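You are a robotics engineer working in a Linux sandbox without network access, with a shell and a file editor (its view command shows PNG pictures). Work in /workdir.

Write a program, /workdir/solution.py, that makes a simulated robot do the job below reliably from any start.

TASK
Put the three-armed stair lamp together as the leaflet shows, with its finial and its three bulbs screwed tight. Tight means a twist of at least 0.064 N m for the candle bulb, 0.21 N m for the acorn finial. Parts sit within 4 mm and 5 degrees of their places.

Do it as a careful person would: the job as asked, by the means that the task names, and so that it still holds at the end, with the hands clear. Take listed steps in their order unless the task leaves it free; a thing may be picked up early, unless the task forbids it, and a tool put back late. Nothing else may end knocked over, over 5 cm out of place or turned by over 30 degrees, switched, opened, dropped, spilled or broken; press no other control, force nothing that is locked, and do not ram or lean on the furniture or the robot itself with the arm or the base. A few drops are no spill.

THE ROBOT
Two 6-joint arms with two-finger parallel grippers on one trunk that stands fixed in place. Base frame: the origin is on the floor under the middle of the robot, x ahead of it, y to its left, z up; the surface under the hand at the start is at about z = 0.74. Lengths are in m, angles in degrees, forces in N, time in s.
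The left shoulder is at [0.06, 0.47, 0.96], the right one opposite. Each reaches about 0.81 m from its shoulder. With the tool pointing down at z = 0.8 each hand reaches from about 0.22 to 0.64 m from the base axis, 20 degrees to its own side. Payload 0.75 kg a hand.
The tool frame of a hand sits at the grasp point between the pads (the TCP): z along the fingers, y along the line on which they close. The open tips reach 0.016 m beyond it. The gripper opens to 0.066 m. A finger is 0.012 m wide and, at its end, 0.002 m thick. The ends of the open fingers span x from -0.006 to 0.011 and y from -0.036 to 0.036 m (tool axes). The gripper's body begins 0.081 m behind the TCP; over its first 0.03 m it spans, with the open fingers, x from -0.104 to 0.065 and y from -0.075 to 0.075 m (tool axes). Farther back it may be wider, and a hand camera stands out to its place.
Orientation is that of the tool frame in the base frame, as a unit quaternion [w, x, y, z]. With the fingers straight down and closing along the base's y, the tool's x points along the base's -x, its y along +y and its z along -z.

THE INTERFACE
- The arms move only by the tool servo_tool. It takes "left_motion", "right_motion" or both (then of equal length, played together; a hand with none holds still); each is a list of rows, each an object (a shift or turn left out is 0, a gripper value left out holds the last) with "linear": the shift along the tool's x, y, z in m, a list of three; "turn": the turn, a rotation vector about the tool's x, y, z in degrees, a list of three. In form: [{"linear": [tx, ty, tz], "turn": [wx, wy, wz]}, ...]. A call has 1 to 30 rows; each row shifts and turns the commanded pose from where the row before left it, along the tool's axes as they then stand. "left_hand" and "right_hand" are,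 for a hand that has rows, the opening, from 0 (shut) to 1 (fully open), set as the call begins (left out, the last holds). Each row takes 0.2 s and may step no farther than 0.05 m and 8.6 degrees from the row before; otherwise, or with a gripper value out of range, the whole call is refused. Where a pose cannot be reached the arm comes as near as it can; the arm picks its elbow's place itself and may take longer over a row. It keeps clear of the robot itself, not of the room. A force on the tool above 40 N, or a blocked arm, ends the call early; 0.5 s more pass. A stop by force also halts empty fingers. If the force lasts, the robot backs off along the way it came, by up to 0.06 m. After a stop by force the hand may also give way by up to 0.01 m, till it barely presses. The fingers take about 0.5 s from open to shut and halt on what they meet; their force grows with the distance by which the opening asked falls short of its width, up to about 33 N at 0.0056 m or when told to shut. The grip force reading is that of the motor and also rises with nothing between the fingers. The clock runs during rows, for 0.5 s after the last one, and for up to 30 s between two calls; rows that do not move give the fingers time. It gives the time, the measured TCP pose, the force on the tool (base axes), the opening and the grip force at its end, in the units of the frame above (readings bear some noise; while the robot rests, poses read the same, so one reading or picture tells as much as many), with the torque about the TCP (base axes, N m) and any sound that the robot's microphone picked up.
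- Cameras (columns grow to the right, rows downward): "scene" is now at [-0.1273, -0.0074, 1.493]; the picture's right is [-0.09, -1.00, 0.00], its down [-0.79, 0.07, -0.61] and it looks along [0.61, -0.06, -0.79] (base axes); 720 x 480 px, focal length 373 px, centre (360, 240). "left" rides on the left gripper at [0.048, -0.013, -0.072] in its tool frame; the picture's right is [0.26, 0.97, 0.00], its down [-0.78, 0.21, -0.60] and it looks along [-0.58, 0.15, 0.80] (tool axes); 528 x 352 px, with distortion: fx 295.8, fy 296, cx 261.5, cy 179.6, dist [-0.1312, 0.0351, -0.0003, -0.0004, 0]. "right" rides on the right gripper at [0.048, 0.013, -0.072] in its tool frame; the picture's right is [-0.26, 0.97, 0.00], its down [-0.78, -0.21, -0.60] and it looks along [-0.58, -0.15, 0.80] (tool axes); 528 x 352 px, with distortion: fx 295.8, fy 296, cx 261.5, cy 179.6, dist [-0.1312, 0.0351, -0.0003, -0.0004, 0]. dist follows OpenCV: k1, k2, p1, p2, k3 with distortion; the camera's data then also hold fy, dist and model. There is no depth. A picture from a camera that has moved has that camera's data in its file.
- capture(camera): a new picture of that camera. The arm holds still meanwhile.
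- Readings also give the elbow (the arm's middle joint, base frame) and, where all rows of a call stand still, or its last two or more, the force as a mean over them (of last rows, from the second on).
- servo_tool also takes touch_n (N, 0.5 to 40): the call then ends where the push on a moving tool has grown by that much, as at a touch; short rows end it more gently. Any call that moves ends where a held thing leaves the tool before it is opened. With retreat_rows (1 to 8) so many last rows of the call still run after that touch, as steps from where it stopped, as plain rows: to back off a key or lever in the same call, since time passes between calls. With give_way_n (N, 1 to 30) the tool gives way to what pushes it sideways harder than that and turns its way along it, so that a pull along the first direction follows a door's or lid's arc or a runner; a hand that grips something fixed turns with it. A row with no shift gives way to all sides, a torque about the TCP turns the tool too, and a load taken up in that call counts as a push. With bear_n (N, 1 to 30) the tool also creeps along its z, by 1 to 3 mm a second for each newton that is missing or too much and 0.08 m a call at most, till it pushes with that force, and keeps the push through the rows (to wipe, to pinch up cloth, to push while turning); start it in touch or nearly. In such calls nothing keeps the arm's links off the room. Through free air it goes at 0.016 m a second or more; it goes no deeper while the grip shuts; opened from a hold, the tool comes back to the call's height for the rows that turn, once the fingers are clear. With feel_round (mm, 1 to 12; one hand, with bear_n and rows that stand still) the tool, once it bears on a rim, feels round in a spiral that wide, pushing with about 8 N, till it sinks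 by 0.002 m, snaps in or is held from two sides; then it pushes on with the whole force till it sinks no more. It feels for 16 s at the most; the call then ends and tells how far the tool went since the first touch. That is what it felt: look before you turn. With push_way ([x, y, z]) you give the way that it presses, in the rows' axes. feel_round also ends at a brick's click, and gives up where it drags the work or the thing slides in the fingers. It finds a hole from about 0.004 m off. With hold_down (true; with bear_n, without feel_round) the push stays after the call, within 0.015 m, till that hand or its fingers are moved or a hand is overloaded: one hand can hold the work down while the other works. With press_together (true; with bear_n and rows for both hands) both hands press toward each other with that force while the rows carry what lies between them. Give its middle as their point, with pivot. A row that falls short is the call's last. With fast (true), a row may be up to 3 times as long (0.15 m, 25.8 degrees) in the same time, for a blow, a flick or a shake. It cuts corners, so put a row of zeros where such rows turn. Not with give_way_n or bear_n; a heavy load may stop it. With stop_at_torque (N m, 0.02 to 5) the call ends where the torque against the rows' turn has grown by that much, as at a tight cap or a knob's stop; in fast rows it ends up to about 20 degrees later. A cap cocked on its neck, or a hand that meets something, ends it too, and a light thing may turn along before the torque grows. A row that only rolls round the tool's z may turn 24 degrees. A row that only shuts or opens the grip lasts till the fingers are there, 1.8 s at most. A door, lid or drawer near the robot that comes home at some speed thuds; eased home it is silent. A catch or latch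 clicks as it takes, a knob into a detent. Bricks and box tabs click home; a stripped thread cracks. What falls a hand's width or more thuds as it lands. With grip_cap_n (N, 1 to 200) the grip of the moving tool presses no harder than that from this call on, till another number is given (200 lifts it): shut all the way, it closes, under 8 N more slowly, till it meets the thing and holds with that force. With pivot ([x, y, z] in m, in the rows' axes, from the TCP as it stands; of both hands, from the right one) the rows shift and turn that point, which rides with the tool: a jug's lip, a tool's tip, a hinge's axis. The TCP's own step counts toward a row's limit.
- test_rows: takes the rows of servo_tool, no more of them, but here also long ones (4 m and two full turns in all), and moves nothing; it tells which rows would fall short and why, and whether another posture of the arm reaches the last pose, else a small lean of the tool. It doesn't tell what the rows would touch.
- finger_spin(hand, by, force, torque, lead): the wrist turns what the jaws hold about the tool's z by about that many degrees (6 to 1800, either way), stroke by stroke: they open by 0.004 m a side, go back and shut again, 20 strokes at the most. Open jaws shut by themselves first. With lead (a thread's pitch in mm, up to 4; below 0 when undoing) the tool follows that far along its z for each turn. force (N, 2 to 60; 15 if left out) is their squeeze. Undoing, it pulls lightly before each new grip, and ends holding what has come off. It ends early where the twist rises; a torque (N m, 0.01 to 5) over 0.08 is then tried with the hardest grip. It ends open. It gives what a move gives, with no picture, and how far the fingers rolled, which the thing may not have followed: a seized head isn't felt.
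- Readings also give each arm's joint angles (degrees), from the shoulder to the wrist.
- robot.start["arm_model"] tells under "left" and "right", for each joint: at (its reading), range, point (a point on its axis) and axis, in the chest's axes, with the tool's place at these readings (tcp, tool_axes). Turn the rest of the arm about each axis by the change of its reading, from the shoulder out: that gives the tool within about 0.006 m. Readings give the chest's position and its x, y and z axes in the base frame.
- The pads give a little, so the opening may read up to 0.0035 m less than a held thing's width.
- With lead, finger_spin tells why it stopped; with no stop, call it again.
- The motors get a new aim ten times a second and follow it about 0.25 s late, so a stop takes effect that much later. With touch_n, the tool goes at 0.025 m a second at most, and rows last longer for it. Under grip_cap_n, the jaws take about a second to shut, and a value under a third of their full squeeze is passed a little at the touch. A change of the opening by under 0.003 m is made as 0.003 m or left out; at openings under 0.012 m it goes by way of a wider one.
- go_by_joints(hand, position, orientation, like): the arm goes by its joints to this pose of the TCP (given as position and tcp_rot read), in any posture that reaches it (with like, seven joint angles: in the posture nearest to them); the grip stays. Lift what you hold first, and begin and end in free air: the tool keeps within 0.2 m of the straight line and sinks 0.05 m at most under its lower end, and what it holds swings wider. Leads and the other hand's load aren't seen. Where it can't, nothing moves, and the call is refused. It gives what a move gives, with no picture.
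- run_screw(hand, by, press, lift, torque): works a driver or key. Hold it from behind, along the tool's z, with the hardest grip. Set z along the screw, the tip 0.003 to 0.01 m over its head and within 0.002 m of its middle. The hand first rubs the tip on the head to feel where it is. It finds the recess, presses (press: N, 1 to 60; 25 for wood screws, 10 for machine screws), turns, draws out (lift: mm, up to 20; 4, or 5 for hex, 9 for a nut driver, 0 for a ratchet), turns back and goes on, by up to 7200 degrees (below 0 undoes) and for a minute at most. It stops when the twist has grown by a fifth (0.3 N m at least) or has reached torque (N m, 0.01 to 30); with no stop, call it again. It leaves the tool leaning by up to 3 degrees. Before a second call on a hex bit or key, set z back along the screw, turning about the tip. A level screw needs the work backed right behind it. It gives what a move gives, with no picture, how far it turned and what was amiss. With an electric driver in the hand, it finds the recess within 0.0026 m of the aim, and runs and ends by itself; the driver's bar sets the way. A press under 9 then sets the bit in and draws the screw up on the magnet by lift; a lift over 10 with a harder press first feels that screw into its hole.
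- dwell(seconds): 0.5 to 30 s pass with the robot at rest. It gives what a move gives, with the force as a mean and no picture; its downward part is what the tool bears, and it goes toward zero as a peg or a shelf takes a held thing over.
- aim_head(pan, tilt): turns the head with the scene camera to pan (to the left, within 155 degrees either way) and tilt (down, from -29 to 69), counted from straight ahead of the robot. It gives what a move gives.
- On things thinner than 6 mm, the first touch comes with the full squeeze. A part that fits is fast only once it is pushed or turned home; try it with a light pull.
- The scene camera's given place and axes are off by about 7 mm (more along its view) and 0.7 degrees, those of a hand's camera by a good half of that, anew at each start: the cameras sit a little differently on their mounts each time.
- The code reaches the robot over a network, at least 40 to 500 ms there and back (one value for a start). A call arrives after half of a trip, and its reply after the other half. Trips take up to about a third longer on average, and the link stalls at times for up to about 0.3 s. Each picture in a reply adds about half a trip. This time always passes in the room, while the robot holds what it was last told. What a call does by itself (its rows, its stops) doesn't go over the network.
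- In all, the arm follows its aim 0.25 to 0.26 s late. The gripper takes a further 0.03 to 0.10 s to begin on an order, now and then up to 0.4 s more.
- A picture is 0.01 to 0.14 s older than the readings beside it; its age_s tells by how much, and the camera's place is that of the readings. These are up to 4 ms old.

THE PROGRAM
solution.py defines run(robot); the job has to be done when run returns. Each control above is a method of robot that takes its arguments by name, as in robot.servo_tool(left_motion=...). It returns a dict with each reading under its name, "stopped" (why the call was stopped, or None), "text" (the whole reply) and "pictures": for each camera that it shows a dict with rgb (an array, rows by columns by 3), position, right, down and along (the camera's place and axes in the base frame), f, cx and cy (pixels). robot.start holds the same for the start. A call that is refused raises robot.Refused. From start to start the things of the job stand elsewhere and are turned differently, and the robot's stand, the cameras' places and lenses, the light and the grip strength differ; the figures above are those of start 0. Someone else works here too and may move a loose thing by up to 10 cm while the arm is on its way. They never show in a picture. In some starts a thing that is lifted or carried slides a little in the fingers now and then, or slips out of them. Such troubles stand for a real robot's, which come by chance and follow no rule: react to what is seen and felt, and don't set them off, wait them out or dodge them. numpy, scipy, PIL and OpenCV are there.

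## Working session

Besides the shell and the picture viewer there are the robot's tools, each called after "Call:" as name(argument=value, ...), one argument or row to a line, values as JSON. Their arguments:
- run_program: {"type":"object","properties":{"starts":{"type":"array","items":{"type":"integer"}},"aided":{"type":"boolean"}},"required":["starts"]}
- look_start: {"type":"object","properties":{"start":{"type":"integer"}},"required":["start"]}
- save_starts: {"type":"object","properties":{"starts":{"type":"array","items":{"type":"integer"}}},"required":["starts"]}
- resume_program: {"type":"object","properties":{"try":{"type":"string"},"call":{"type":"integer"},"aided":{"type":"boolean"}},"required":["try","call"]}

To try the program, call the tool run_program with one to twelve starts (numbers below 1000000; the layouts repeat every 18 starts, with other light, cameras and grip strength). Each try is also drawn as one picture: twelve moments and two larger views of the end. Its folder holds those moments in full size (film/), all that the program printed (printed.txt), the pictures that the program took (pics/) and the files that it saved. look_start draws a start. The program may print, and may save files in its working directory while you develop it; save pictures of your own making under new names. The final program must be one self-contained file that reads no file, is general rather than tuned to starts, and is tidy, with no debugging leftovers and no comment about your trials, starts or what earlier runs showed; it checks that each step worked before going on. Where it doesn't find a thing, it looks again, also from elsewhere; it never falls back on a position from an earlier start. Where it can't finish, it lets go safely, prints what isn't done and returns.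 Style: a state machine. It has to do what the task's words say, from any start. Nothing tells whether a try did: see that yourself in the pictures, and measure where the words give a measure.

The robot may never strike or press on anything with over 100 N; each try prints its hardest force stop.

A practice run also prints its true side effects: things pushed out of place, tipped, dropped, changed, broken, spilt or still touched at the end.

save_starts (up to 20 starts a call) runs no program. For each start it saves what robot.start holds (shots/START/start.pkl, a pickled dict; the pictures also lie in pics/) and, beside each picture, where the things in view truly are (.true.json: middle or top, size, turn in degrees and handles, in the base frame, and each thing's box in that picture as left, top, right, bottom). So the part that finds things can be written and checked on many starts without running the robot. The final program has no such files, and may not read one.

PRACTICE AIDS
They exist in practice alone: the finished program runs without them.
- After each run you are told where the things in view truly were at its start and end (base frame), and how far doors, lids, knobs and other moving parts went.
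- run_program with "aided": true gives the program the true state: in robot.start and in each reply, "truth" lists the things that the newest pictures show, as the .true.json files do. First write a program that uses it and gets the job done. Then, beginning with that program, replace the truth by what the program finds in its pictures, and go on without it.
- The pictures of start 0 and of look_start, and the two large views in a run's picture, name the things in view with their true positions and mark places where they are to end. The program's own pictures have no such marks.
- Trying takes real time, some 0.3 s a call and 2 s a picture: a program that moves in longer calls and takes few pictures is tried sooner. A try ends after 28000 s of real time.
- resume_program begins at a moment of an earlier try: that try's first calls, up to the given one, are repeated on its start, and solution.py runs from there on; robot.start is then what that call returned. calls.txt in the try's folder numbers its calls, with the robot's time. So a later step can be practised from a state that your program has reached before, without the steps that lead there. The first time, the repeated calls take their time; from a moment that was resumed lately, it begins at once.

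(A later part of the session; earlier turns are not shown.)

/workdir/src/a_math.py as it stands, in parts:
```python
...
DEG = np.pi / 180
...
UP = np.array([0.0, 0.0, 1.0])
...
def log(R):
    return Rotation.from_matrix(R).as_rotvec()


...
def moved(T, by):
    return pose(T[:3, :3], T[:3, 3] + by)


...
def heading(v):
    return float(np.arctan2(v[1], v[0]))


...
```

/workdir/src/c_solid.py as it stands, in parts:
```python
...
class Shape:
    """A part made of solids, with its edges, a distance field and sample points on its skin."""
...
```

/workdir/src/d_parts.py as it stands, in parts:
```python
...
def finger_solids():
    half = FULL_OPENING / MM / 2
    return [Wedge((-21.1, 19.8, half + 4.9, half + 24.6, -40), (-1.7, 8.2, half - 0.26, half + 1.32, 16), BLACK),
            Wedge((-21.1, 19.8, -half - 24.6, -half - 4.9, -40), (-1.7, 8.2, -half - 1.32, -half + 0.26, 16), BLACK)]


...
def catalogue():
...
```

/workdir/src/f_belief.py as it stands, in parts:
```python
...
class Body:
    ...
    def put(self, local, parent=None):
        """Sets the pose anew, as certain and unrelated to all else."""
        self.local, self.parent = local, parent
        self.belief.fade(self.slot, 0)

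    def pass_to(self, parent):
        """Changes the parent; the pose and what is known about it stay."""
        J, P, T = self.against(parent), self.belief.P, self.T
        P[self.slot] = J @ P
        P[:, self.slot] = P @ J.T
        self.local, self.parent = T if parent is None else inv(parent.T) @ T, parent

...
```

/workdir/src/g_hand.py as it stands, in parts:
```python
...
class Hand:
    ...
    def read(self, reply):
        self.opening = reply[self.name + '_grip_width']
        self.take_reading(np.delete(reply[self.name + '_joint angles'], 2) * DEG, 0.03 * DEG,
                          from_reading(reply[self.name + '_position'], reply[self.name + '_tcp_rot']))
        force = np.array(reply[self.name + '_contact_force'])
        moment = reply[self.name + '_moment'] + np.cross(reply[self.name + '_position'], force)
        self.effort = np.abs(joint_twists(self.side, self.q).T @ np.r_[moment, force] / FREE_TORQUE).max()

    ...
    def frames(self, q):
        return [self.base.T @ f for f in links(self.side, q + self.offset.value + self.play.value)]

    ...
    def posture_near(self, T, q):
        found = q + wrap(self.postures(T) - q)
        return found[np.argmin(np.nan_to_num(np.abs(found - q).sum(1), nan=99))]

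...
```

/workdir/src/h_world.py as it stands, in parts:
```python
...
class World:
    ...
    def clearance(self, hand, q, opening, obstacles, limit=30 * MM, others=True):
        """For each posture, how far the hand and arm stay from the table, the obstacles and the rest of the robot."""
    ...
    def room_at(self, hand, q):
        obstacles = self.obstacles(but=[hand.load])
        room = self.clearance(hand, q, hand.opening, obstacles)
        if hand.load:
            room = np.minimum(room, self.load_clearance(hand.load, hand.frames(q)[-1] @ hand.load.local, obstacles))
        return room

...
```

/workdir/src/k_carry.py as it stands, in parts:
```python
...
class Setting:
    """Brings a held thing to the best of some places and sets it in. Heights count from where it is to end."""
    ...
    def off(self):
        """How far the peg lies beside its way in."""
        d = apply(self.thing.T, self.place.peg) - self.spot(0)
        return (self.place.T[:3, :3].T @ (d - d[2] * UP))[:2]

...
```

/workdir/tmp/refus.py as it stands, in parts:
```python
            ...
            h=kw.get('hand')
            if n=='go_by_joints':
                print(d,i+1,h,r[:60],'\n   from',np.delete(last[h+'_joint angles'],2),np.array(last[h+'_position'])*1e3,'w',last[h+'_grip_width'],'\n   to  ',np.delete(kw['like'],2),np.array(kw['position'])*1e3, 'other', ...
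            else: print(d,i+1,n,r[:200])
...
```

```bash
cd /workdir && cat > dev/off.py <<'E'
# exec this: offline access to the sources and to checkpoints.  job=load('016_start39',170)
import glob,pickle,io,sys,types,time
exec(''.join(open(f).read() for f in sorted(glob.glob('/workdir/src/*.py'))))
np.set_printoptions(precision=2,suppress=True,linewidth=200)
def say(*a): print(*[np.round(w,2) if isinstance(w,(float,np.ndarray)) else w for w in a])
def note_fit(*a): pass
def truth_near(*a): return ''
Setting.say=lambda *a: None
KINDS=catalogue(); FINGERS=Shape(finger_solids())
def rundir(run): return glob.glob(f'/workdir/runs/*{run}')[-1]
def log_of(run): return pickle.load(open(rundir(run)+'/log.pkl','rb'))
def load(run,call):
    class U(pickle.Unpickler):
        def persistent_load(self,k): return None if k[0]=='robot' else FINGERS if k[0]=='fingers' else KINDS[k[1]] if k[0]=='kind' else KINDS[k[1]].shape
        def find_class(self,module,name): return globals()[name] if name in globals() and not module.startswith(('numpy','builtins')) else super().find_class(module,name)
    return U(open(f'{rundir(run)}/ckpt_{call}.pkl','rb')).load()
E
cat > tmp/r1.py <<'E'
exec(open('/workdir/dev/off.py').read())
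job=load('016_start39',170); w=job.world; L=log_of('016_start39')
h=w.hands[0]
for i in range(183,190):
    n,kw,r=L['calls'][i]
    if n=='go_by_joints': print(i+1,np.delete(kw['like'],2),np.array(kw['position'])*1e3)
h.read(L['calls'][182][2])
look=[n for n in L['notes'] if n[0]=='look' and n[1]==184][0]
for i,name,T,o in look[4]: w.things[i].put(T); print(i,name,T[:3,3]*1e3,heading(T[:3,0])/DEG)
t=w.things[9]; t.pass_to(h); h.load=t
goal=np.array([66.81,23.64,98.5,-2.59,54.32,35.85])*DEG
T=h.frames(goal)[-1]; goal=h.posture_near(moved(T,0.0458*UP),goal)
print(h.q/DEG,goal/DEG)
for hh in (0,0.06,0.15):
    a=h.posture_near(moved(h.T,hh*UP),h.q); b=h.posture_near(moved(h.frames(goal)[-1],hh*UP),goal)
    q=np.linspace(a,b,15); print(hh,a/DEG,b/DEG); print(w.room_at(h,q)*1e3); print(w.clearance(h,q,h.opening,[])*1e3)
E
python3 tmp/r1.py
```

```text
185 [ 58.95  29.53  56.03 -14.05  91.21 -30.78] [ 364.41   58.49 1021.35]
186 [ 89.35  17.86  49.82 -26.9  107.05  95.69] [ 151.32   34.3  1161.4 ]
187 [ 55.37  24.69  84.81  32.1  105.51   4.04] [178.92 117.75 971.67]
189 [ 81.35  22.42  86.32   8.97 107.05  64.95] [ 81.29 131.88 958.34]
190 [66.67 18.31 95.05 -2.49 61.86 35.19] [242.41  66.31 908.21]
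0 leaflet [591.63  58.35 740.91] 0.21942650868691452
1 arm holder [491.89 311.06 740.04] -92.7376167560768
2 bulb holder [ 442.45 -248.3   739.77] 90.35243287273867
3 foot [337.67  20.94 740.03] 30.634616973658254
4 shade [ 591.63 -432.91  740.  ] 0.000191978300364249
5 shade [ 325.37 -209.69  740.06] -0.02739176786799973
6 shade [ 478.09 -438.86  740.01] -0.038304093671225226
7 arm [533.88 309.11 815.7 ] -2.4905122707966165
8 arm [542.47 513.94 777.01] 154.32120810847888
9 arm [526.58 228.62 846.36] -3.5992946934350813
10 cover [ 524.9  -182.91  740.17] 60.395715295784356
11 bulb [ 500.41 -315.9   751.24] 50.20684324350567
12 bulb [ 304.49 -384.45  750.84] 42.07544769350919
13 bulb [ 647.46 -325.17  750.73] 172.91836514751253
14 column [351.79 349.04 739.96] -1.3469342937305991e-06
15 finial [ 602.41 -227.34  754.42] -27.23911049188366
[  28.31   44.71   62.91   -0.98   75.44 -157.5 ] [66.83 19.59 95.17 -2.55 61.71 35.8 ]
0 [  28.31   44.71   62.91   -0.98   75.44 -157.5 ] [66.83 19.59 95.17 -2.55 61.71 35.8 ]
[23.71 21.14 30.   30.   30.   26.17  4.16 -1.03  1.64  1.14  0.27 -2.11 -2.35 -1.02 11.22]
[30. 30. 30. 30. 30. 30. 30. 30. 30. 30. 30. 30. 30. 30. 30.]
0.06 [  28.33   41.36   57.35   -1.01   84.35 -157.31] [66.86 15.82 88.74 -2.52 71.9  35.73]
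[30.   30.   30.   30.   30.   30.   30.   21.71 15.9  10.67  5.95 -2.3  -2.35 -0.05 12.73]
[30. 30. 30. 30. 30. 30. 30. 30. 30. 30. 30. 30. 30. 30. 30.]
0.15 [  28.36   41.45   39.92   -0.98  101.68 -156.97] [66.91 13.96 74.1  -2.5  88.4  35.65]
[30. 30. 30. 30. 30. 30. 30. 30. 30. 30. 30. 30. 30. 30. 30.]
[30. 30. 30. 30. 30. 30. 30. 30. 30. 30. 30. 30. 30. 30. 30.]
```

```bash
cd /workdir && python3 dev/lg.py 016_start41 540 612 -c | grep -v "> capture" | cut -c1-330
```

```text
540 > servo_tool right rows3 {} t873 p[362.9  48.1 950.9] F[-1.1 -3.6 -0.5] M[ 0.05 -0.02  0.01] w28.3 g33 
540   hover [ 0.44 -0.2  15.04] virtual [ 0.44 -0.17 15.04] tilt [-0.5   0.39  0.53] F [-1.1 -3.6 -0.5] e 0.5
541 > servo_tool right rows5 {} t875 p[363.7  49.6 949.1] F[ 0.  -0.1  2.8] M[-0.05  0.04 -0.06] w28.3 g33 
541   pressed [ 2.17  1.2  13.31] virtual [-0.01 -0.02  7.71] tilt [ 0.07 -0.49  0.52] F [ 0.  -0.1  2.8] e 0.9
542   seen [ 2.47  0.41 12.83] virtual [-0.04  0.03  7.56] tilt [ 0.02 -0.66  0.47] F [ 0.  -0.1  2.8] e 0.9
543 > servo_tool right rows25 {} t881 p[362.9  49.9 949.1] F[0.5 0.1 1.4] M[0.01 0.04 0.  ] w28.3 g33 
543   wiggled [ 1.52  1.74 13.18] virtual [0.05 0.04 9.85] tilt [ 0.2  -0.22  0.1 ] F [0.5 0.1 1.4] e 0.5
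544   seen [ 1.64  1.09 12.73] virtual [-0.05  0.01  9.81] tilt [ 0.12 -0.05 -0.  ] F [0.5 0.1 1.4] e 0.5
545 > servo_tool right rows5 {} t884 p[362.4  50.5 957.3] F[ 0.7  1.4 -4.1] M[ 0.02  0.02 -0.02] w28.3 g33 
546   seen [ 1.61  1.36 21.81] virtual [ 1.25  1.73 21.39] tilt [-0.39  0.84  0.07] F [ 0.7  1.4 -4.1] e 1.4
547   seen [ 1.71  1.39 22.18] virtual [ 1.34  1.74 21.42] tilt [-0.36  0.72  0.08] F [ 0.7  1.4 -4.1] e 1.4
548 > servo_tool right rows3 {} t886 p[362.4  49.3 957.2] F[ 2.1  5.3 -1.5] M[-0.04  0.03 -0.05] w28.3 g33 
549 > servo_tool right rows3 {} t888 p[362.1  48.1 954.6] F[ 1.5  4.8 -1.4] M[-0.04  0.   -0.02] w28.3 g33 
550 > servo_tool right rows3 {} t889 p[362.9  46.5 951.1] F[ 1.1  2.4 -0.6] M[-0.05  0.03  0.  ] w28.3 g33 
551 > servo_tool right rows3 {} t890 p[363.5  46.  951.6] F[-0.5 -3.1 -1.6] M[0.   0.   0.02] w28.3 g33 
552 > servo_tool right rows3 {} t892 p[362.2  47.5 953.3] F[-0.6 -3.3 -1.7] M[0.04 0.02 0.06] w28.3 g33 
553 > servo_tool right rows3 {} t893 p[362.2  49.3 952.9] F[-0.7 -0.2  0.1] M[-0.01  0.07 -0.02] w28.3 g34 
554 > servo_tool right rows3 {} t894 p[362.6  47.4 951. ] F[ 0.6  1.1 -1.1] M[0.   0.04 0.01] w28.3 g33 
554   hover [-0.    0.03 15.18] virtual [-0.    0.06 15.18] tilt [ 0.67 -0.4   0.52] F [ 0.6  1.1 -1.1] e 0.4
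555 > servo_tool right rows5 {} t896 p[363.5  48.4 948.7] F[-0.5 -0.6  3.1] M[-0.11  0.02 -0.05] w28.3 g33 
555   pressed [ 1.54  1.04 12.97] virtual [-0.02 -0.01  7.71] tilt [ 1.07 -1.53  0.83] F [-0.5 -0.6  3.1] e 1.0
556   seen [ 1.83  0.39 13.  ] virtual [ 0.06 -0.14  7.9 ] tilt [ 0.95 -1.37  0.8 ] F [-0.5 -0.6  3.1] e 1.0
557 > servo_tool right rows25 {} t902 p[361.4  47.5 944.6] F[-1.3 -2.5 -0.4] M[-0.09  0.08  0.04] w28.3 g33 
557   wiggled [-0.85  0.46  9.1 ] virtual [ 0.04  0.05 10.02] tilt [ 0.01 -0.13  0.01] F [-1.3 -2.5 -0.4] e 0.5
558   seen [-0.6   0.08  8.49] virtual [0.1  0.16 9.98] tilt [ 0.1  -0.36 -0.05] F [-1.3 -2.5 -0.4] e 0.5
559 > servo_tool right rows6 {} t905 p[362.2  48.  944.5] F[-5.7 -9.   9.4] M[-0.14  0.03 -0.09] w28.3 g33 
559   pressed [0.32 0.8  9.07] virtual [-0.01 -0.01  1.49] tilt [ 0.15 -1.02  0.31] F [-5.7 -9.   9.4] e 3.1
560 > servo_tool right rows25 {} t911 p[361.8  47.7 944.5] F[-2.1 -5.2  3.4] M[ 0.04 -0.02 -0.09] w28.3 g33 
560   wiggled [-0.37  0.52  9.  ] virtual [0.04 0.04 5.08] tilt [ 0.12 -0.4   0.09] F [-2.1 -5.2  3.4] e 1.2
561   seen [-0.34 -0.01  8.34] virtual [-0.13  0.19  4.91] tilt [ 0.1  -0.16  0.04] F [-2.1 -5.2  3.4] e 1.2
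562   seen [-0.24 -0.02  8.3 ] virtual [-0.11  0.23  4.9 ] tilt [ 0.21 -0.27  0.04] F [-2.1 -5.2  3.4] e 1.2
562 STATE let_go
563 > servo_tool right rows3 {} t913 p[361.8  47.6 944.5] F[-1.2 -1.2 -0.1] M[0.01 0.04 0.06] w28.3 g33 
564 > servo_tool right rows3 {'right_hand': 0.7666666666666666, 'grip_cap_n': 200} t915 p[361.6  48.7 944.9] F[-1.3 -0.2  0. ] M[ 0.01  0.02 -0.05] w50.2 g0 
565 > servo_tool right rows7 {} t917 p[328.2  27.1 972.9] F[ 1.1  3.6 -1.3] M[-0.03 -0.01  0.  ] w50.2 g0 
566 released True [-0.88  0.32  8.72] 0.22 [([0.361, 0.06, 0.943], -133.0, 0, [0.924, 0.962])]
567 STATE choose_job
567 STATE screw
567 take finial 15 left pitch 0.0 yaw 255.0 cost 0.3 [ 54.83  31.49  64.96  -1.45  81.36 -13.7 ]
568 > go_by_joints right rows0 {} t919 p[328.   26.6 999.9] F[ 0.3 -0.4 -1.7] M[ 0.04  0.01 -0.02] w50.2 g0 
569 > go_by_joints right rows0 {} t920 p[ 431.4 -273.4 1049.7] F[2.9 1.7 0.4] M[ 0.   -0.03 -0.02] w50.2 g0 
570 > go_by_joints right rows0 {} t922 p[ 320.5 -446.2 1063.1] F[1.4 0.7 1.9] M[ 0.01 -0.04 -0.01] w50.2 g0 
571 > servo_tool left rows3 {'left_hand': 0.7666666666666666, 'grip_cap_n': 200} t923 p[ 317.2  447.9 1062.1] F[-0.7  0.5  0.1] M[ 0.01  0.   -0.04] w49.0 g0 
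572 > go_by_joints left rows0 {} t925 p[ 402.9  278.2 1061.8] F[-3.4  0.7 -1.1] M[-0.04 -0.02  0.05] w49.0 g0 
573 > go_by_joints left rows0 {} t926 p[ 358.8   52.1 1000.3] F[-1.9  3.2 -1.4] M[0.   0.01 0.04] w49.0 g0 
575 > servo_tool left rows3 {} t928 p[362.1  52.8 977.4] F[ 1.4 -3.4  1.4] M[ 0.05  0.01 -0.01] w49.0 g0 
577 > servo_tool left rows6 {} t931 p[361.6  54.3 950.4] F[0.2 0.  1.3] M[0.04 0.02 0.01] w49.0 g0 
578 > servo_tool left rows3 {} t932 p[359.4  54.3 951. ] F[-1.7  2.6 -1.4] M[ 0.   -0.08 -0.03] w49.0 g0 
579 > servo_tool left rows3 {} t933 p[358.9  52.7 953.2] F[-2.1  3.7 -1.5] M[-0.01 -0.02 -0.07] w49.0 g0 
580 > servo_tool left rows3 {} t934 p[359.8  51.6 952.8] F[0.3 0.3 0.5] M[ 0.02 -0.01  0.07] w49.0 g0 
580 settled [-0.23 -0.13  0.13 -1.39 -0.42 -1.27]
581 > finger_spin left rows0 {'by': 720, 'force': 30, 'torque': 0.27, 'lead': 1.25} t991 p[360.7  51.7 978.2] F[-2.4  3.3 -0.7] M[-0.02  0.   -0.01] w0.0 g26 the grip shut on nothing | time: 990.6
581 spin ['time: 990.6', 'fingers rolled: 320.0', 'strokes: 3', 'stopped: the grip shut on nothing'] [  55.07   30.65   61.3    -2.02   84.87 -173.39] [361.16  57.97 977.73]
582 now [ 0.05 -0.83  8.85] 1.76 [([0.361, 0.06, 0.942], -97.0, 0, [0.923, 0.961])] [([0.361, 0.06, 0.834], -177.0, 0, [0.74, 0.928])]
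583 > finger_spin left rows0 {'by': 720, 'force': 30, 'torque': 0.27, 'lead': 1.25} t994 p[360.8  51.5 978.2] F[-2.2  2.7 -0.1] M[-0.04 -0.03 -0.02] w0.0 g26 the jaws are shut, and hold nothing | time: 993.5
583 spin ['time: 993.5', 'fingers rolled: 0.0', 'strokes: 0', 'stopped: the jaws are shut, and hold nothing'] [  55.07   30.7    61.2    -2.02   84.9  -173.38] [361.67  57.88 977.75]
584 now [ 0.18 -1.38  9.61] 2.49 [([0.361, 0.06, 0.942], -97.0, 0, [0.923, 0.961])] [([0.361, 0.06, 0.834], -177.0, 0, [0.74, 0.928])]
585 > finger_spin left rows0 {'by': 720, 'force': 30, 'torque': 0.27, 'lead': 1.25} t996 p[360.8  51.3 978.2] F[-0.1  2.3 -0.7] M[-0.01  0.03  0.  ] w0.0 g26 the jaws are shut, and hold nothing | time: 996.3
585 spin ['time: 996.3', 'fingers rolled: 0.0', 'strokes: 0', 'stopped: the jaws are shut, and hold nothing'] [  55.09   30.72   61.18   -2.03   84.89 -173.33] [361.6   57.68 977.74]
586 now [ 0.21 -1.59  9.99] 3.03 [([0.361, 0.06, 0.942], -97.0, 0, [0.923, 0.961])] [([0.361, 0.06, 0.834], -177.0, 0, [0.74, 0.928])]
587 > finger_spin left rows0 {'by': 720, 'force': 30, 'torque': 0.27, 'lead': 1.25} t999 p[360.9  51.2 978.1] F[-0.4  2.6 -0.5] M[ 0.    0.02 -0.03] w0.0 g26 the jaws are shut, and hold nothing | time: 999.2
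587 spin ['time: 999.2', 'fingers rolled: 0.0', 'strokes: 0', 'stopped: the jaws are shut, and hold nothing'] [  55.09   30.74   61.17   -2.03   84.87 -173.33] [361.67  57.54 977.67]
588 now [ 0.29 -1.68 10.01] 3.2 [([0.361, 0.06, 0.942], -97.0, 0, [0.923, 0.961])] [([0.361, 0.06, 0.834], -177.0, 0, [0.74, 0.928])]
589 > finger_spin left rows0 {'by': 720, 'force': 30, 'torque': 0.27, 'lead': 1.25} t1002 p[360.7  51.2 978. ] F[-2.5  1.1 -1.2] M[-0.01 -0.02  0.01] w0.0 g26 the jaws are shut, and hold nothing | time: 1002.2
589 spin ['time: 1002.2', 'fingers rolled: 0.0', 'strokes: 0', 'stopped: the jaws are shut, and hold nothing'] [  55.1    30.77   61.12   -2.03   84.93 -173.32] [361.5   57.48 977.55]
590 now [-0.01 -1.72  9.86] 2.61 [([0.361, 0.06, 0.942], -97.0, 0, [0.923, 0.961])] [([0.361, 0.06, 0.834], -177.0, 0, [0.74, 0.928])]
591 > finger_spin left rows0 {'by': 720, 'force': 30, 'torque': 0.27, 'lead': 1.25} t1005 p[360.7  51.1 977.9] F[0.1 2.1 0.1] M[0.01 0.   0.  ] w0.0 g27 the jaws are shut, and hold nothing | time: 1005.1
591 spin ['time: 1005.1', 'fingers rolled: 0.0', 'strokes: 0', 'stopped: the jaws are shut, and hold nothing'] [  55.13   30.79   61.12   -2.07   84.92 -173.31] [361.54  57.47 977.43]
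592 now [ 0.06 -1.72  9.92] 2.69 [([0.361, 0.06, 0.942], -97.0, 0, [0.923, 0.961])] [([0.361, 0.06, 0.834], -177.0, 0, [0.74, 0.928])]
593 > servo_tool left rows3 {'left_hand': 0.7666666666666666, 'grip_cap_n': 200} t1008 p[360.2  51.3 977.8] F[-1.6  2.8 -1.3] M[-0.01 -0.05  0.01] w50.8 g0 
594 > servo_tool left rows8 {} t1010 p[ 359.    51.3 1034.3] F[-2.6  3.2 -2.5] M[-0.02 -0.05  0.  ] w50.8 g0 
594 STATE choose_job
594 STATE take
594 take finial 15 left pitch 7.5 yaw 210.0 cost 0.06 [ 52.56  27.03  72.57   4.43  72.49 -61.79]
595 > servo_tool left rows3 {'left_hand': 0.7666666666666666, 'grip_cap_n': 200} t1011 p[ 358.9   51.2 1034.5] F[-2.5  3.6 -1.7] M[-0.01 -0.05  0.02] w50.8 g0 
596 > go_by_joints left rows0 {} t1014 p[359.7  59.9 991.8] F[ 2.1 -4.5  1.3] M[ 0.02 -0.01 -0.05] w50.8 g0 
598 > servo_tool left rows2 {} t1015 p[361.6  58.6 976.8] F[ 3.7 -3.5 -0.2] M[ 0.    0.03 -0.02] w50.8 g0 
600 > servo_tool left rows6 {} t1018 p[360.3  54.5 954.3] F[0.9 0.1 1. ] M[0.04 0.04 0.02] w50.8 g0 
601 > servo_tool left rows3 {} t1019 p[359.6  54.6 950.9] F[ 0.6 -0.3  0.8] M[0.04 0.06 0.02] w50.8 g0 
601 settled [-0.46 -0.4  -0.07  0.47 -0.09 -0.34]
602 > servo_tool left rows7 {'left_hand': 0.0, 'grip_cap_n': 200} t1022 p[359.   54.6 950.1] F[-1.5  2.1  1.4] M[-0.09  0.01  0.03] w28.4 g33 
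602 grip 28.4 28.6
603 > servo_tool left rows6 {} t1023 p[357.2  54.9 985. ] F[-0.8  0.9 -0.9] M[ 0.01  0.   -0.05] w0.0 g23 stopped in row 6 (left hand): the held thing left the tool; the commanded pose is now the measured one
603 TROUBLE the left hand was stopped: stopped in row 6 (left hand): the held thing left the tool; the commanded pose is now the measured one
603 STATE recover
604 > dwell right rows0 {'seconds': 0.5} t1024 p[ 317.7 -447.2 1062.6] F[-0.1 -0.1 -0.4] M[-0.02 -0.02  0.  ] w50.2 g0 
605 > servo_tool left rows3 {'left_hand': 0.7666666666666666, 'grip_cap_n': 200} t1026 p[357.7  54.7 985. ] F[ 0.4 -1.4  1. ] M[0.03 0.   0.  ] w50.8 g0 
606 > servo_tool left rows8 {} t1028 p[ 355.6   59.5 1040.3] F[-0.1  0.7 -2.1] M[-0.03 -0.04 -0.04] w50.8 g0 
606 STATE choose_job
606 STATE inspect
607 > go_by_joints left rows0 {} t1030 p[ 344.6   82.3 1061. ] F[ 0.1  1.2 -1.1] M[-0.05 -0.02 -0.06] w50.8 g0 
608 > servo_tool left rows3 {'left_hand': 1.0, 'grip_cap_n': 200} t1031 p[ 344.7   82.3 1061.4] F[ 0.7 -0.2 -0.4] M[ 0.    0.06 -0.06] w65.9 g0 
609 find finial 15 0.62 [359.36  58.17 935.45]
609 STATE choose_job
609 STATE screw
609 take finial 15 left pitch 0.0 yaw 270.0 cost 0.62 [54.73 31.72 66.26 -1.3  80.3   1.71]
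610 > servo_tool left rows3 {'left_hand': 0.7666666666666666, 'grip_cap_n': 200} t1033 p[ 344.    82.8 1063.7] F[-1.7  2.2 -1.7] M[-0.04 -0.04 -0.01] w50.8 g0 
611 > go_by_joints left rows0 {} t1034 p[360.   54.5 994.5] F[ 0.2 -0.9  0.6] M[-0.01  0.   -0.04] w50.8 g0 
```

```bash
cd /workdir && python3 dev/lg.py 016_start41 612 760 -c | grep -v "> capture" | grep -E "spin|now|STATE|take|put|TROUBLE|released|settled|stopped|refus|REFUS|pressed|wiggled|hover|grip" | grep -v "_hand'" | cut -c1-300; grep -n "finger_spin" -A3 runs/016_start41/calls.txt | head -20 | cut -c1-300
```

```text
617 settled [ 0.23  0.58 -0.16  0.04 -0.85  0.21]
618 > finger_spin left rows0 {'by': 720, 'force': 30, 'torque': 0.27, 'lead': 1.25} t1099 p[356.3  57.9 935.4] F[-0.2  1.3 -0.4] M[-0.03  0.04  0.05] w65.3 g0  | time: 1099.1
618 spin ['time: 1099.1', 'fingers rolled: 720.0', 'strokes: 6'] [54.74 31.59 67.85 -1.18 79.48  3.12] [357.74  62.65 934.75]
619 now [0.43 2.11 5.55] 5.21 [([0.358, 0.065, 0.939], -90.0, 0, [0.92, 0.958])] [([0.358, 0.065, 0.834], -176.0, 0, [0.74, 0.928])]
620 > finger_spin left rows0 {'by': 720, 'force': 30, 'torque': 0.27, 'lead': 1.25} t1149 p[357.   57.7 934.9] F[-1.9  3.2 -0.9] M[ 0.02 -0.03  0.01] w40.0 g0  | time: 1149.4
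620 spin ['time: 1149.4', 'fingers rolled: 720.0', 'strokes: 6'] [54.71 31.56 68.   -1.23 79.15  5.22] [358.79  61.73 934.45]
621 now [0.89 2.08 3.89] 6.83 [([0.358, 0.065, 0.937], -88.0, 0, [0.918, 0.956])] [([0.358, 0.065, 0.834], -176.0, 0, [0.74, 0.928])]
622 > finger_spin left rows0 {'by': 720, 'force': 30, 'torque': 0.27, 'lead': 1.25} t1208 p[356.9  58.8 942.6] F[ 0.2  1.1 -1.9] M[-0.1  -0.01  0.  ] w66.1 g0 the twist at the wrist rose to the torque asked for | time: 1208.5
622 spin ['time: 1208.5', 'fingers rolled: 468.0', 'strokes: 5', 'stopped: the twist at the wrist rose to the torque asked for'] [ 54.66  30.8   67.81  -1.27  79.73 -66.3 ] [358.11  64.1  942.17]
623 now [0.72 1.58 1.18] 4.3 [([0.358, 0.065, 0.935], 163.0, 0, [0.916, 0.954])] [([0.358, 0.065, 0.834], -176.0, 0, [0.74, 0.928])]
625 STATE choose_job
625 STATE take
625 take bulb 12 right pitch 75.0 yaw 0.0 cost 0.76 [ 30.68  23.95 123.35  26.04  27.74 103.05]
635 settled [ 0.29  0.15 -0.01 -0.31 -0.91  0.51]
636 grip 25.4 27.0
638 STATE set_down
638 put bulb on arm [451.38 121.95 838.91] cost 3.06 [  42.57   60.39   53.21   93.47   47.84 -106.39]
651 TROUBLE the right hand has run into something
651 STATE recover
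652 STATE put_aside
658 STATE set_down
658 put bulb on arm [451.38 121.95 838.91] cost 3.42 [  42.55   60.52   53.32   94.09   48.02 -106.84]
669 TROUBLE the right hand has run into something
669 STATE recover
670 STATE put_aside
676 STATE set_down
676 put bulb on None [ 348.21 -210.97  751.3 ] cost 2.69 [ 30.71  23.98 123.48  26.17  27.41 103.62]
686   hover [-0.08  0.91  5.76] virtual [-5.83  0.91 -1.01] tilt [-0.38  0.04 -0.25] F [0.3 0.4 1. ] e 0.2
687   pressed [-0.04  1.13  0.22] virtual [ 1.22  0.01 -0.07] tilt [-0.37  0.21 -0.23] F [-0.2  0.1  5.8] e 1.2
688 STATE let_go
692 released True None 86.5 [([0.35, -0.244, 0.753], 158.0, 86, [0.735, 0.771])]
693 STATE choose_job
693 STATE take
693 take bulb 13 right pitch 60.0 yaw 0.0 cost 2.21 [  6.73  35.98 103.23  38.01  19.68 125.21]
701 settled [ 0.06  0.1  -0.42  0.04  0.67  0.4 ]
702 grip 25.4 27.0
704 STATE set_down
704 put bulb on arm [262.38 109.11 841.42] cost 1.78 [ 86.52  56.15  51.99 -58.32  75.99 103.74]
716   hover [ 0.78 -0.02 16.19] virtual [ 0.64 -0.08 16.19] tilt [ 0.25 -0.21  0.38] F [-0.7  0.7  1.6] e 0.6
717   pressed [ 2.36 -0.51 10.43] virtual [-0.07 -0.05  9.01] tilt [ 0.48 -0.23  0.8 ] F [-1.2  0.4  3.2] e 1.0
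719   pressed [ 2.77 -0.61  9.05] virtual [ 0.03 -0.04  2.47] tilt [ 0.33 -0.21  0.39] F [-2.6 -6.6  4.1] e 1.0
720   wiggled [ 2.83 -0.86  9.14] virtual [ 0.09 -0.    5.05] tilt [ 0.3  -0.18  0.59] F [-1.   0.   1.8] e 0.6
722 STATE let_go
726 released True [1.59 0.15 9.29] 0.36 [([0.26, 0.113, 0.886], -176.0, 0, [0.849, 0.924])]
727 STATE choose_job
727 STATE screw
727 take bulb 13 left pitch 0.0 yaw 135.0 cost 0.01 [ 62.02  16.43 100.39  -1.71  60.61  -5.91]
742 settled [ 0.1   0.9  -0.32 -0.15 -0.19 -0.25]
743 > finger_spin left rows0 {'by': 720, 'force': 15, 'torque': 0.085, 'lead': 2.8} t1413 p[256.9 103.7 892.7] F[-1.4  0.9  0.1] M[-0.05 -0.02 -0.07] w60.1 g0 the twist at the wrist rose to the torque asked for | time: 1413.1
743 spin ['time: 1413.1', 'fingers rolled: 357.0', 'strokes: 5', 'stopped: the twist at the wrist rose to the torque asked for'] [ 62.42  16.88 100.38  -1.61  61.3    0.68] [258.98 109.88 892.06]
744 now [ 1.1  -0.55  6.02] 0.28 [([0.259, 0.111, 0.884], -171.0, 0, [0.847, 0.921])] [([0.358, 0.065, 0.834], -176.0, 0, [0.74, 0.928])]
746 STATE choose_job
746 STATE take
746 take bulb 13 left pitch 0.0 yaw 285.0 cost 0.0 [ 62.3   16.45 100.73  -1.49  60.53  -4.61]
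752 settled [-0.06  0.01  0.36  0.55  0.19 -0.2 ]
753 grip 25.0 27.0
755 STATE set_down
755 put bulb on arm [450.58 122.22 841.31] cost 0.01 [43.75 35.01 71.72 -4.18 68.87 -7.57]
756 TROUBLE the left hand has run into something
758 > servo_tool left rows8 {} t1437 p[255.5 105.7 934.8] F[0.  0.4 0.2] M[ 0.01 -0.03 -0.03] w0.2 g0 stopped in row 7 (left hand): the held thing left the tool; the commanded pose is now the measured one
579:579 990.6 s finger_spin
580-580 990.8 s capture
581:581 993.5 s finger_spin
582-582 993.6 s capture
583:583 996.3 s finger_spin
584-584 996.5 s capture
585:585 999.2 s finger_spin
586-586 999.4 s capture
587:587 1002.2 s finger_spin
588-588 1002.4 s capture
589:589 1005.1 s finger_spin
590-590 1005.3 s capture
591-591 1007.5 s servo_tool
592-592 1009.9 s servo_tool
--
616:616 1099.1 s finger_spin
617-617 1099.3 s capture
618:618 1149.4 s finger_spin
619-619 1149.6 s capture
620:620 1208.5 s finger_spin
```

```bash
cd /workdir && python3 dev/lg.py 016_start41 610 618 -c | grep -v "> capture" | cut -c1-200;  python3 dev/lg.py 016_start41 636 670 -c | cut -c1-200; python3 dev/ov.py 016_start41 "[644,646,648,650,663,665,667]" 3 1 2>&1 | tail -3
```

```text
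610 > servo_tool left rows3 {'left_hand': 0.7666666666666666, 'grip_cap_n': 200} t1033 p[ 344.    82.8 1063.7] F[-1.7  2.2 -1.7] M[-0.04 -0.04 -0.01] w50.8 g0 
611 > go_by_joints left rows0 {} t1034 p[360.   54.5 994.5] F[ 0.2 -0.9  0.6] M[-0.01  0.   -0.04] w50.8 g0 
613 > servo_tool left rows3 {} t1036 p[359.2  55.  971. ] F[0.6 0.8 1.2] M[ 0.01  0.02 -0.03] w50.8 g0 
615 > servo_tool left rows5 {} t1039 p[357.3  56.2 945.9] F[ 1.3 -1.8  1.6] M[0.   0.02 0.03] w50.8 g0 
616 > servo_tool left rows3 {} t1040 p[357.4  56.2 948.1] F[-2.8  2.9 -0.7] M[-0.05 -0.02  0.  ] w50.8 g0 
617 > servo_tool left rows3 {} t1041 p[358.1  55.2 947.3] F[-2.7  3.6 -1.3] M[-0.05 -0.01  0.06] w50.8 g0 
617 settled [ 0.23  0.58 -0.16  0.04 -0.85  0.21]
618 > finger_spin left rows0 {'by': 720, 'force': 30, 'torque': 0.27, 'lead': 1.25} t1099 p[356.3  57.9 935.4] F[-0.2  1.3 -0.4] M[-0.03  0.04  0.05] w65.3 g0  | time: 1099.1
618 spin ['time: 1099.1', 'fingers rolled: 720.0', 'strokes: 6'] [54.74 31.59 67.85 -1.18 79.48  3.12] [357.74  62.65 934.75]
636 > servo_tool right rows7 {'right_hand': 0.0, 'grip_cap_n': 16} t1230 p[ 352.8 -249.   763.6] F[-2.7 -1.   1.5] M[ 0.    0.   -0.07] w25.4 g15 
636 grip 25.4 27.0
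637 > servo_tool right rows7 {} t1232 p[ 351.8 -249.8  802.6] F[-0.4  0.1 -2.1] M[-0.01 -0.05 -0.03] w25.4 g15 
638 > capture right
638 in hand [-0.61 -0.33  0.27 -0.34 -0.38 -0.01] sag [-0.22  1.    0.57 -0.17  0.06  0.14]
638 STATE set_down
638 put bulb on arm [451.38 121.95 838.91] cost 3.06 [  42.57   60.39   53.21   93.47   47.84 -106.39]
639 > go_by_joints right rows0 {} t1234 p[ 351.5 -248.   862.7] F[ 0.  -0.6 -2.9] M[ 0.01 -0.04 -0.01] w25.4 g15 
640 > go_by_joints right rows0 {} t1236 p[433.  -45.6 914.9] F[-2.7 -1.   0.3] M[-0.01 -0.01 -0.02] w25.4 g15 
641 > go_by_joints right rows0 {} t1238 p[472.5 101.8 988.9] F[-4.5 -4.4  0.1] M[-0.06  0.02 -0.04] w25.4 g15 
642 > go_by_joints right rows0 {} t1239 p[468.7 107.3 933.7] F[1.3 1.  0.4] M[-0.01 -0.01  0.06] w25.4 g15 
643 > capture right
643   seen [ 1.8  -0.26 43.14] virtual [ 0.74 -0.22 43.3 ] tilt [-0.87 -0.12 -0.12] F [1.3 1.  0.4] e 0.3
644 > servo_tool right rows4 {} t1241 p[468.4 107.  915.6] F[-0.6  1.   1.4] M[-0.05  0.01 -0.03] w25.4 g14 
645 > capture right
645   seen [ 0.26  0.22 24.84] virtual [-0.18  0.24 25.23] tilt [-0.34 -0.16  0.2 ] F [-0.6  1.   1.4] e 0.7
646 > servo_tool right rows3 {} t1243 p[468.2 106.6 911.6] F[-0.6  0.3  1.3] M[-0.07  0.01 -0.04] w25.4 g14 
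647 > servo_tool right rows3 {} t1244 p[468.6 106.4 910.4] F[-3.8 -3.7  2.8] M[ 0.   -0.01 -0.05] w25.4 g14 
648 > servo_tool right rows3 {} t1246 p[468.9 106.7 910.1] F[-4.8 -3.   2.9] M[-0.02 -0.01 -0.02] w25.4 g14 
649 > servo_tool right rows3 {} t1247 p[469.3 106.9 909.8] F[1.4 0.9 4.1] M[-0.01  0.03 -0.03] w25.4 g15 
650 > servo_tool right rows3 {} t1248 p[469.5 106.5 909.7] F[0.4 1.3 5.1] M[ 0.04 -0.02 -0.04] w25.4 g14 
651 > servo_tool right rows3 {} t1250 p[469.8 106.  909.3] F[0.1 1.2 7.3] M[ 0.08 -0.01 -0.08] w25.4 g15 
651 TROUBLE the right hand has run into something
651 STATE recover
652 > dwell right rows0 {'seconds': 0.5} t1251 p[469.8 105.9 909.3] F[ 0.3 -0.2  6.6] M[ 0.05 -0.03 -0.09] w25.4 g14 
652 STATE put_aside
653 > servo_tool right rows6 {} t1253 p[468.5 104.4 911.1] F[ 2.2  2.9 -2. ] M[0.03 0.   0.07] w25.4 g15 
654 > servo_tool right rows2 {} t1254 p[467.  103.2 912.5] F[ 3.5  1.9 -1.9] M[ 0.02 -0.03 -0.06] w25.4 g14 
655 > servo_tool right rows2 {} t1255 p[465.3 101.7 913.3] F[ 2.1  3.1 -3. ] M[ 0.01 -0.01 -0.03] w25.4 g15 
656 > servo_tool right rows2 {} t1256 p[464.  100.4 915.6] F[ 3.   1.9 -1.9] M[-0.02 -0.02  0.03] w25.4 g15 
657 > servo_tool right rows2 {} t1257 p[461.9  98.3 915.4] F[ 0.1  0.9 -1.9] M[ 0.01 -0.05 -0.02] w25.4 g14 
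658 > servo_tool right rows2 {} t1258 p[460.   96.7 917.8] F[ 2.5  3.  -2.4] M[ 0.   -0.03 -0.01] w25.4 g14 
658 STATE set_down
658 put bulb on arm [451.38 121.95 838.91] cost 3.42 [  42.55   60.52   53.32   94.09   48.02 -106.84]
659 > go_by_joints right rows0 {} t1259 p[469.4 104.9 938.9] F[ 1.2 -0.3  0.9] M[-0.01  0.02  0.04] w25.4 g14 
660 > capture right
660   seen [ 0.95 -1.78 48.09] virtual [-0.26 -2.44 48.41] tilt [-0.22 -0.24 -0.3 ] F [ 1.2 -0.3  0.9] e 0.8
661 > servo_tool right rows4 {} t1261 p[468.7 107.  917.8] F[-2.7 -1.8  1.3] M[0.01 0.02 0.02] w25.4 g14 
662 > capture right
662   seen [ 0.76  0.58 27.24] virtual [ 0.13  0.37 27.56] tilt [-0.23 -0.44 -0.28] F [-2.7 -1.8  1.3] e 0.8
663 > servo_tool right rows3 {} t1263 p[467.2 106.2 914.6] F[0.6 0.2 0.1] M[-0.05  0.02  0.02] w25.4 g15 
664 > servo_tool right rows3 {} t1264 p[467.4 106.4 910.5] F[-4.1 -3.2  2.2] M[-0.01 -0.02 -0.08] w25.4 g15 
665 > servo_tool right rows3 {} t1266 p[469.  107.2 910. ] F[-4.9 -3.5  2.4] M[ 0.   -0.02 -0.04] w25.4 g14 
666 > servo_tool right rows3 {} t1267 p[469.7 106.7 910.1] F[1.1 1.2 3.8] M[ 0.02 -0.03  0.  ] w25.4 g15 
667 > servo_tool right rows3 {} t1268 p[469.9 106.2 909.8] F[3.9 4.8 2.8] M[ 0.08 -0.02 -0.08] w25.4 g14 
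668 > servo_tool right rows3 {} t1270 p[469.8 105.2 909.4] F[3.8 4.5 3.9] M[ 0.07  0.01 -0.01] w25.4 g14 
669 > servo_tool right rows3 {} t1271 p[469.6 105.  908.9] F[3.  3.7 8.2] M[ 0.03  0.01 -0.02] w25.4 g14 
669 TROUBLE the right hand has run into something
669 STATE recover
670 > dwell right rows0 {'seconds': 0.5} t1272 p[469.6 105.  908.9] F[3.7 2.7 8.7] M[-0.01  0.02 -0.05] w25.4 g15 
670 STATE put_aside
  File "/workdir/dev/mont.py", line 5, in mont
    H=max(i.shape[0] for i in ims); W=max(i.shape[1] for i in ims)
ValueError: max() iterable argument is empty
```

```bash
cd /workdir && cat dev/ov.py | head -30; python3 dev/ov.py 016_start41 "[643,645,660,662]" 2 1.3 2>&1 | tail -3
```

```text
# ov.py RUN calls(list expr) [cols] [scale] [-n no overlay]: pictures with believed edges -> tmp/a.png
import sys,pickle,glob,os
sys.path.insert(0,'/workdir/dev'); from mont import mont
for f in sorted(glob.glob('/workdir/src/[a-e]_*.py')): exec(open(f).read())
a=[x for x in sys.argv[1:] if not x.startswith('-')]
d=glob.glob(f'/workdir/runs/*{a[0]}')[-1]; L=pickle.load(open(d+'/log.pkl','rb'))
want=eval(a[1]); cols=int(a[2]) if len(a)>2 else 2; sc=float(a[3]) if len(a)>3 else 1
kinds=catalogue(); looks={n[1]:n for n in L['notes'] if n[0]=='look'}
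ims=[];labs=[]
files=dict(zip([i+1 for i,c in enumerate(L['calls']) if c[0]=='capture'],[f for f in sorted(glob.glob(d+'/pics/*.png'),key=lambda f:int(os.path.basename(f).split('_')[0])) if not os.path.basename(f).startswith('000')]))
for c in want:
    if c>len(L['calls']) or L['calls'][c-1][0]!='capture': continue
    cam=L['calls'][c-1][1]['camera']; p=dict(L['calls'][c-1][2]['pictures'][cam])
    p['rgb']=cv2.imread(files[c])[:,:,::-1]
    im=cv2.resize(np.ascontiguousarray(p['rgb']),None,fx=sc,fy=sc,interpolation=cv2.INTER_CUBIC if sc>1 else cv2.INTER_AREA)
    if c in looks and '-n' not in sys.argv:
        n=looks[c]; v=View(p,n[3],np.array([137.,150,124]))
        for i,name,T,o in n[4]:
            ct=Contour(v,kinds[name].shape,T,[(kinds[m].shape,U) for j,m,U,_ in n[4] if j!=i and norm(U[:3,3]-T[:3,3])<.25],spacing=4)
            col={True:(0,255,0),False:(255,0,0),None:(255,0,255),'-':(0,128,255)}[o]
            for x,y in ct.found: im[min(int((y+.5)*sc),im.shape[0]-1),min(int((x+.5)*sc),im.shape[1]-1)]=col
    if cam!='scene': im=im[::-1,::-1]
    crop=[x for x in sys.argv if x.startswith('-x')]
    if crop: x0,y0,x1,y1=[int(float(t)*sc) for t in crop[0][2:].split(',')]; im=im[y0:y1,x0:x1]
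    ims.append(im); labs.append(f'{c} {cam}')
mont(ims,cols,'/workdir/tmp/a.png',1,labs); print(labs)
['643 right', '645 right', '660 right', '662 right']
```

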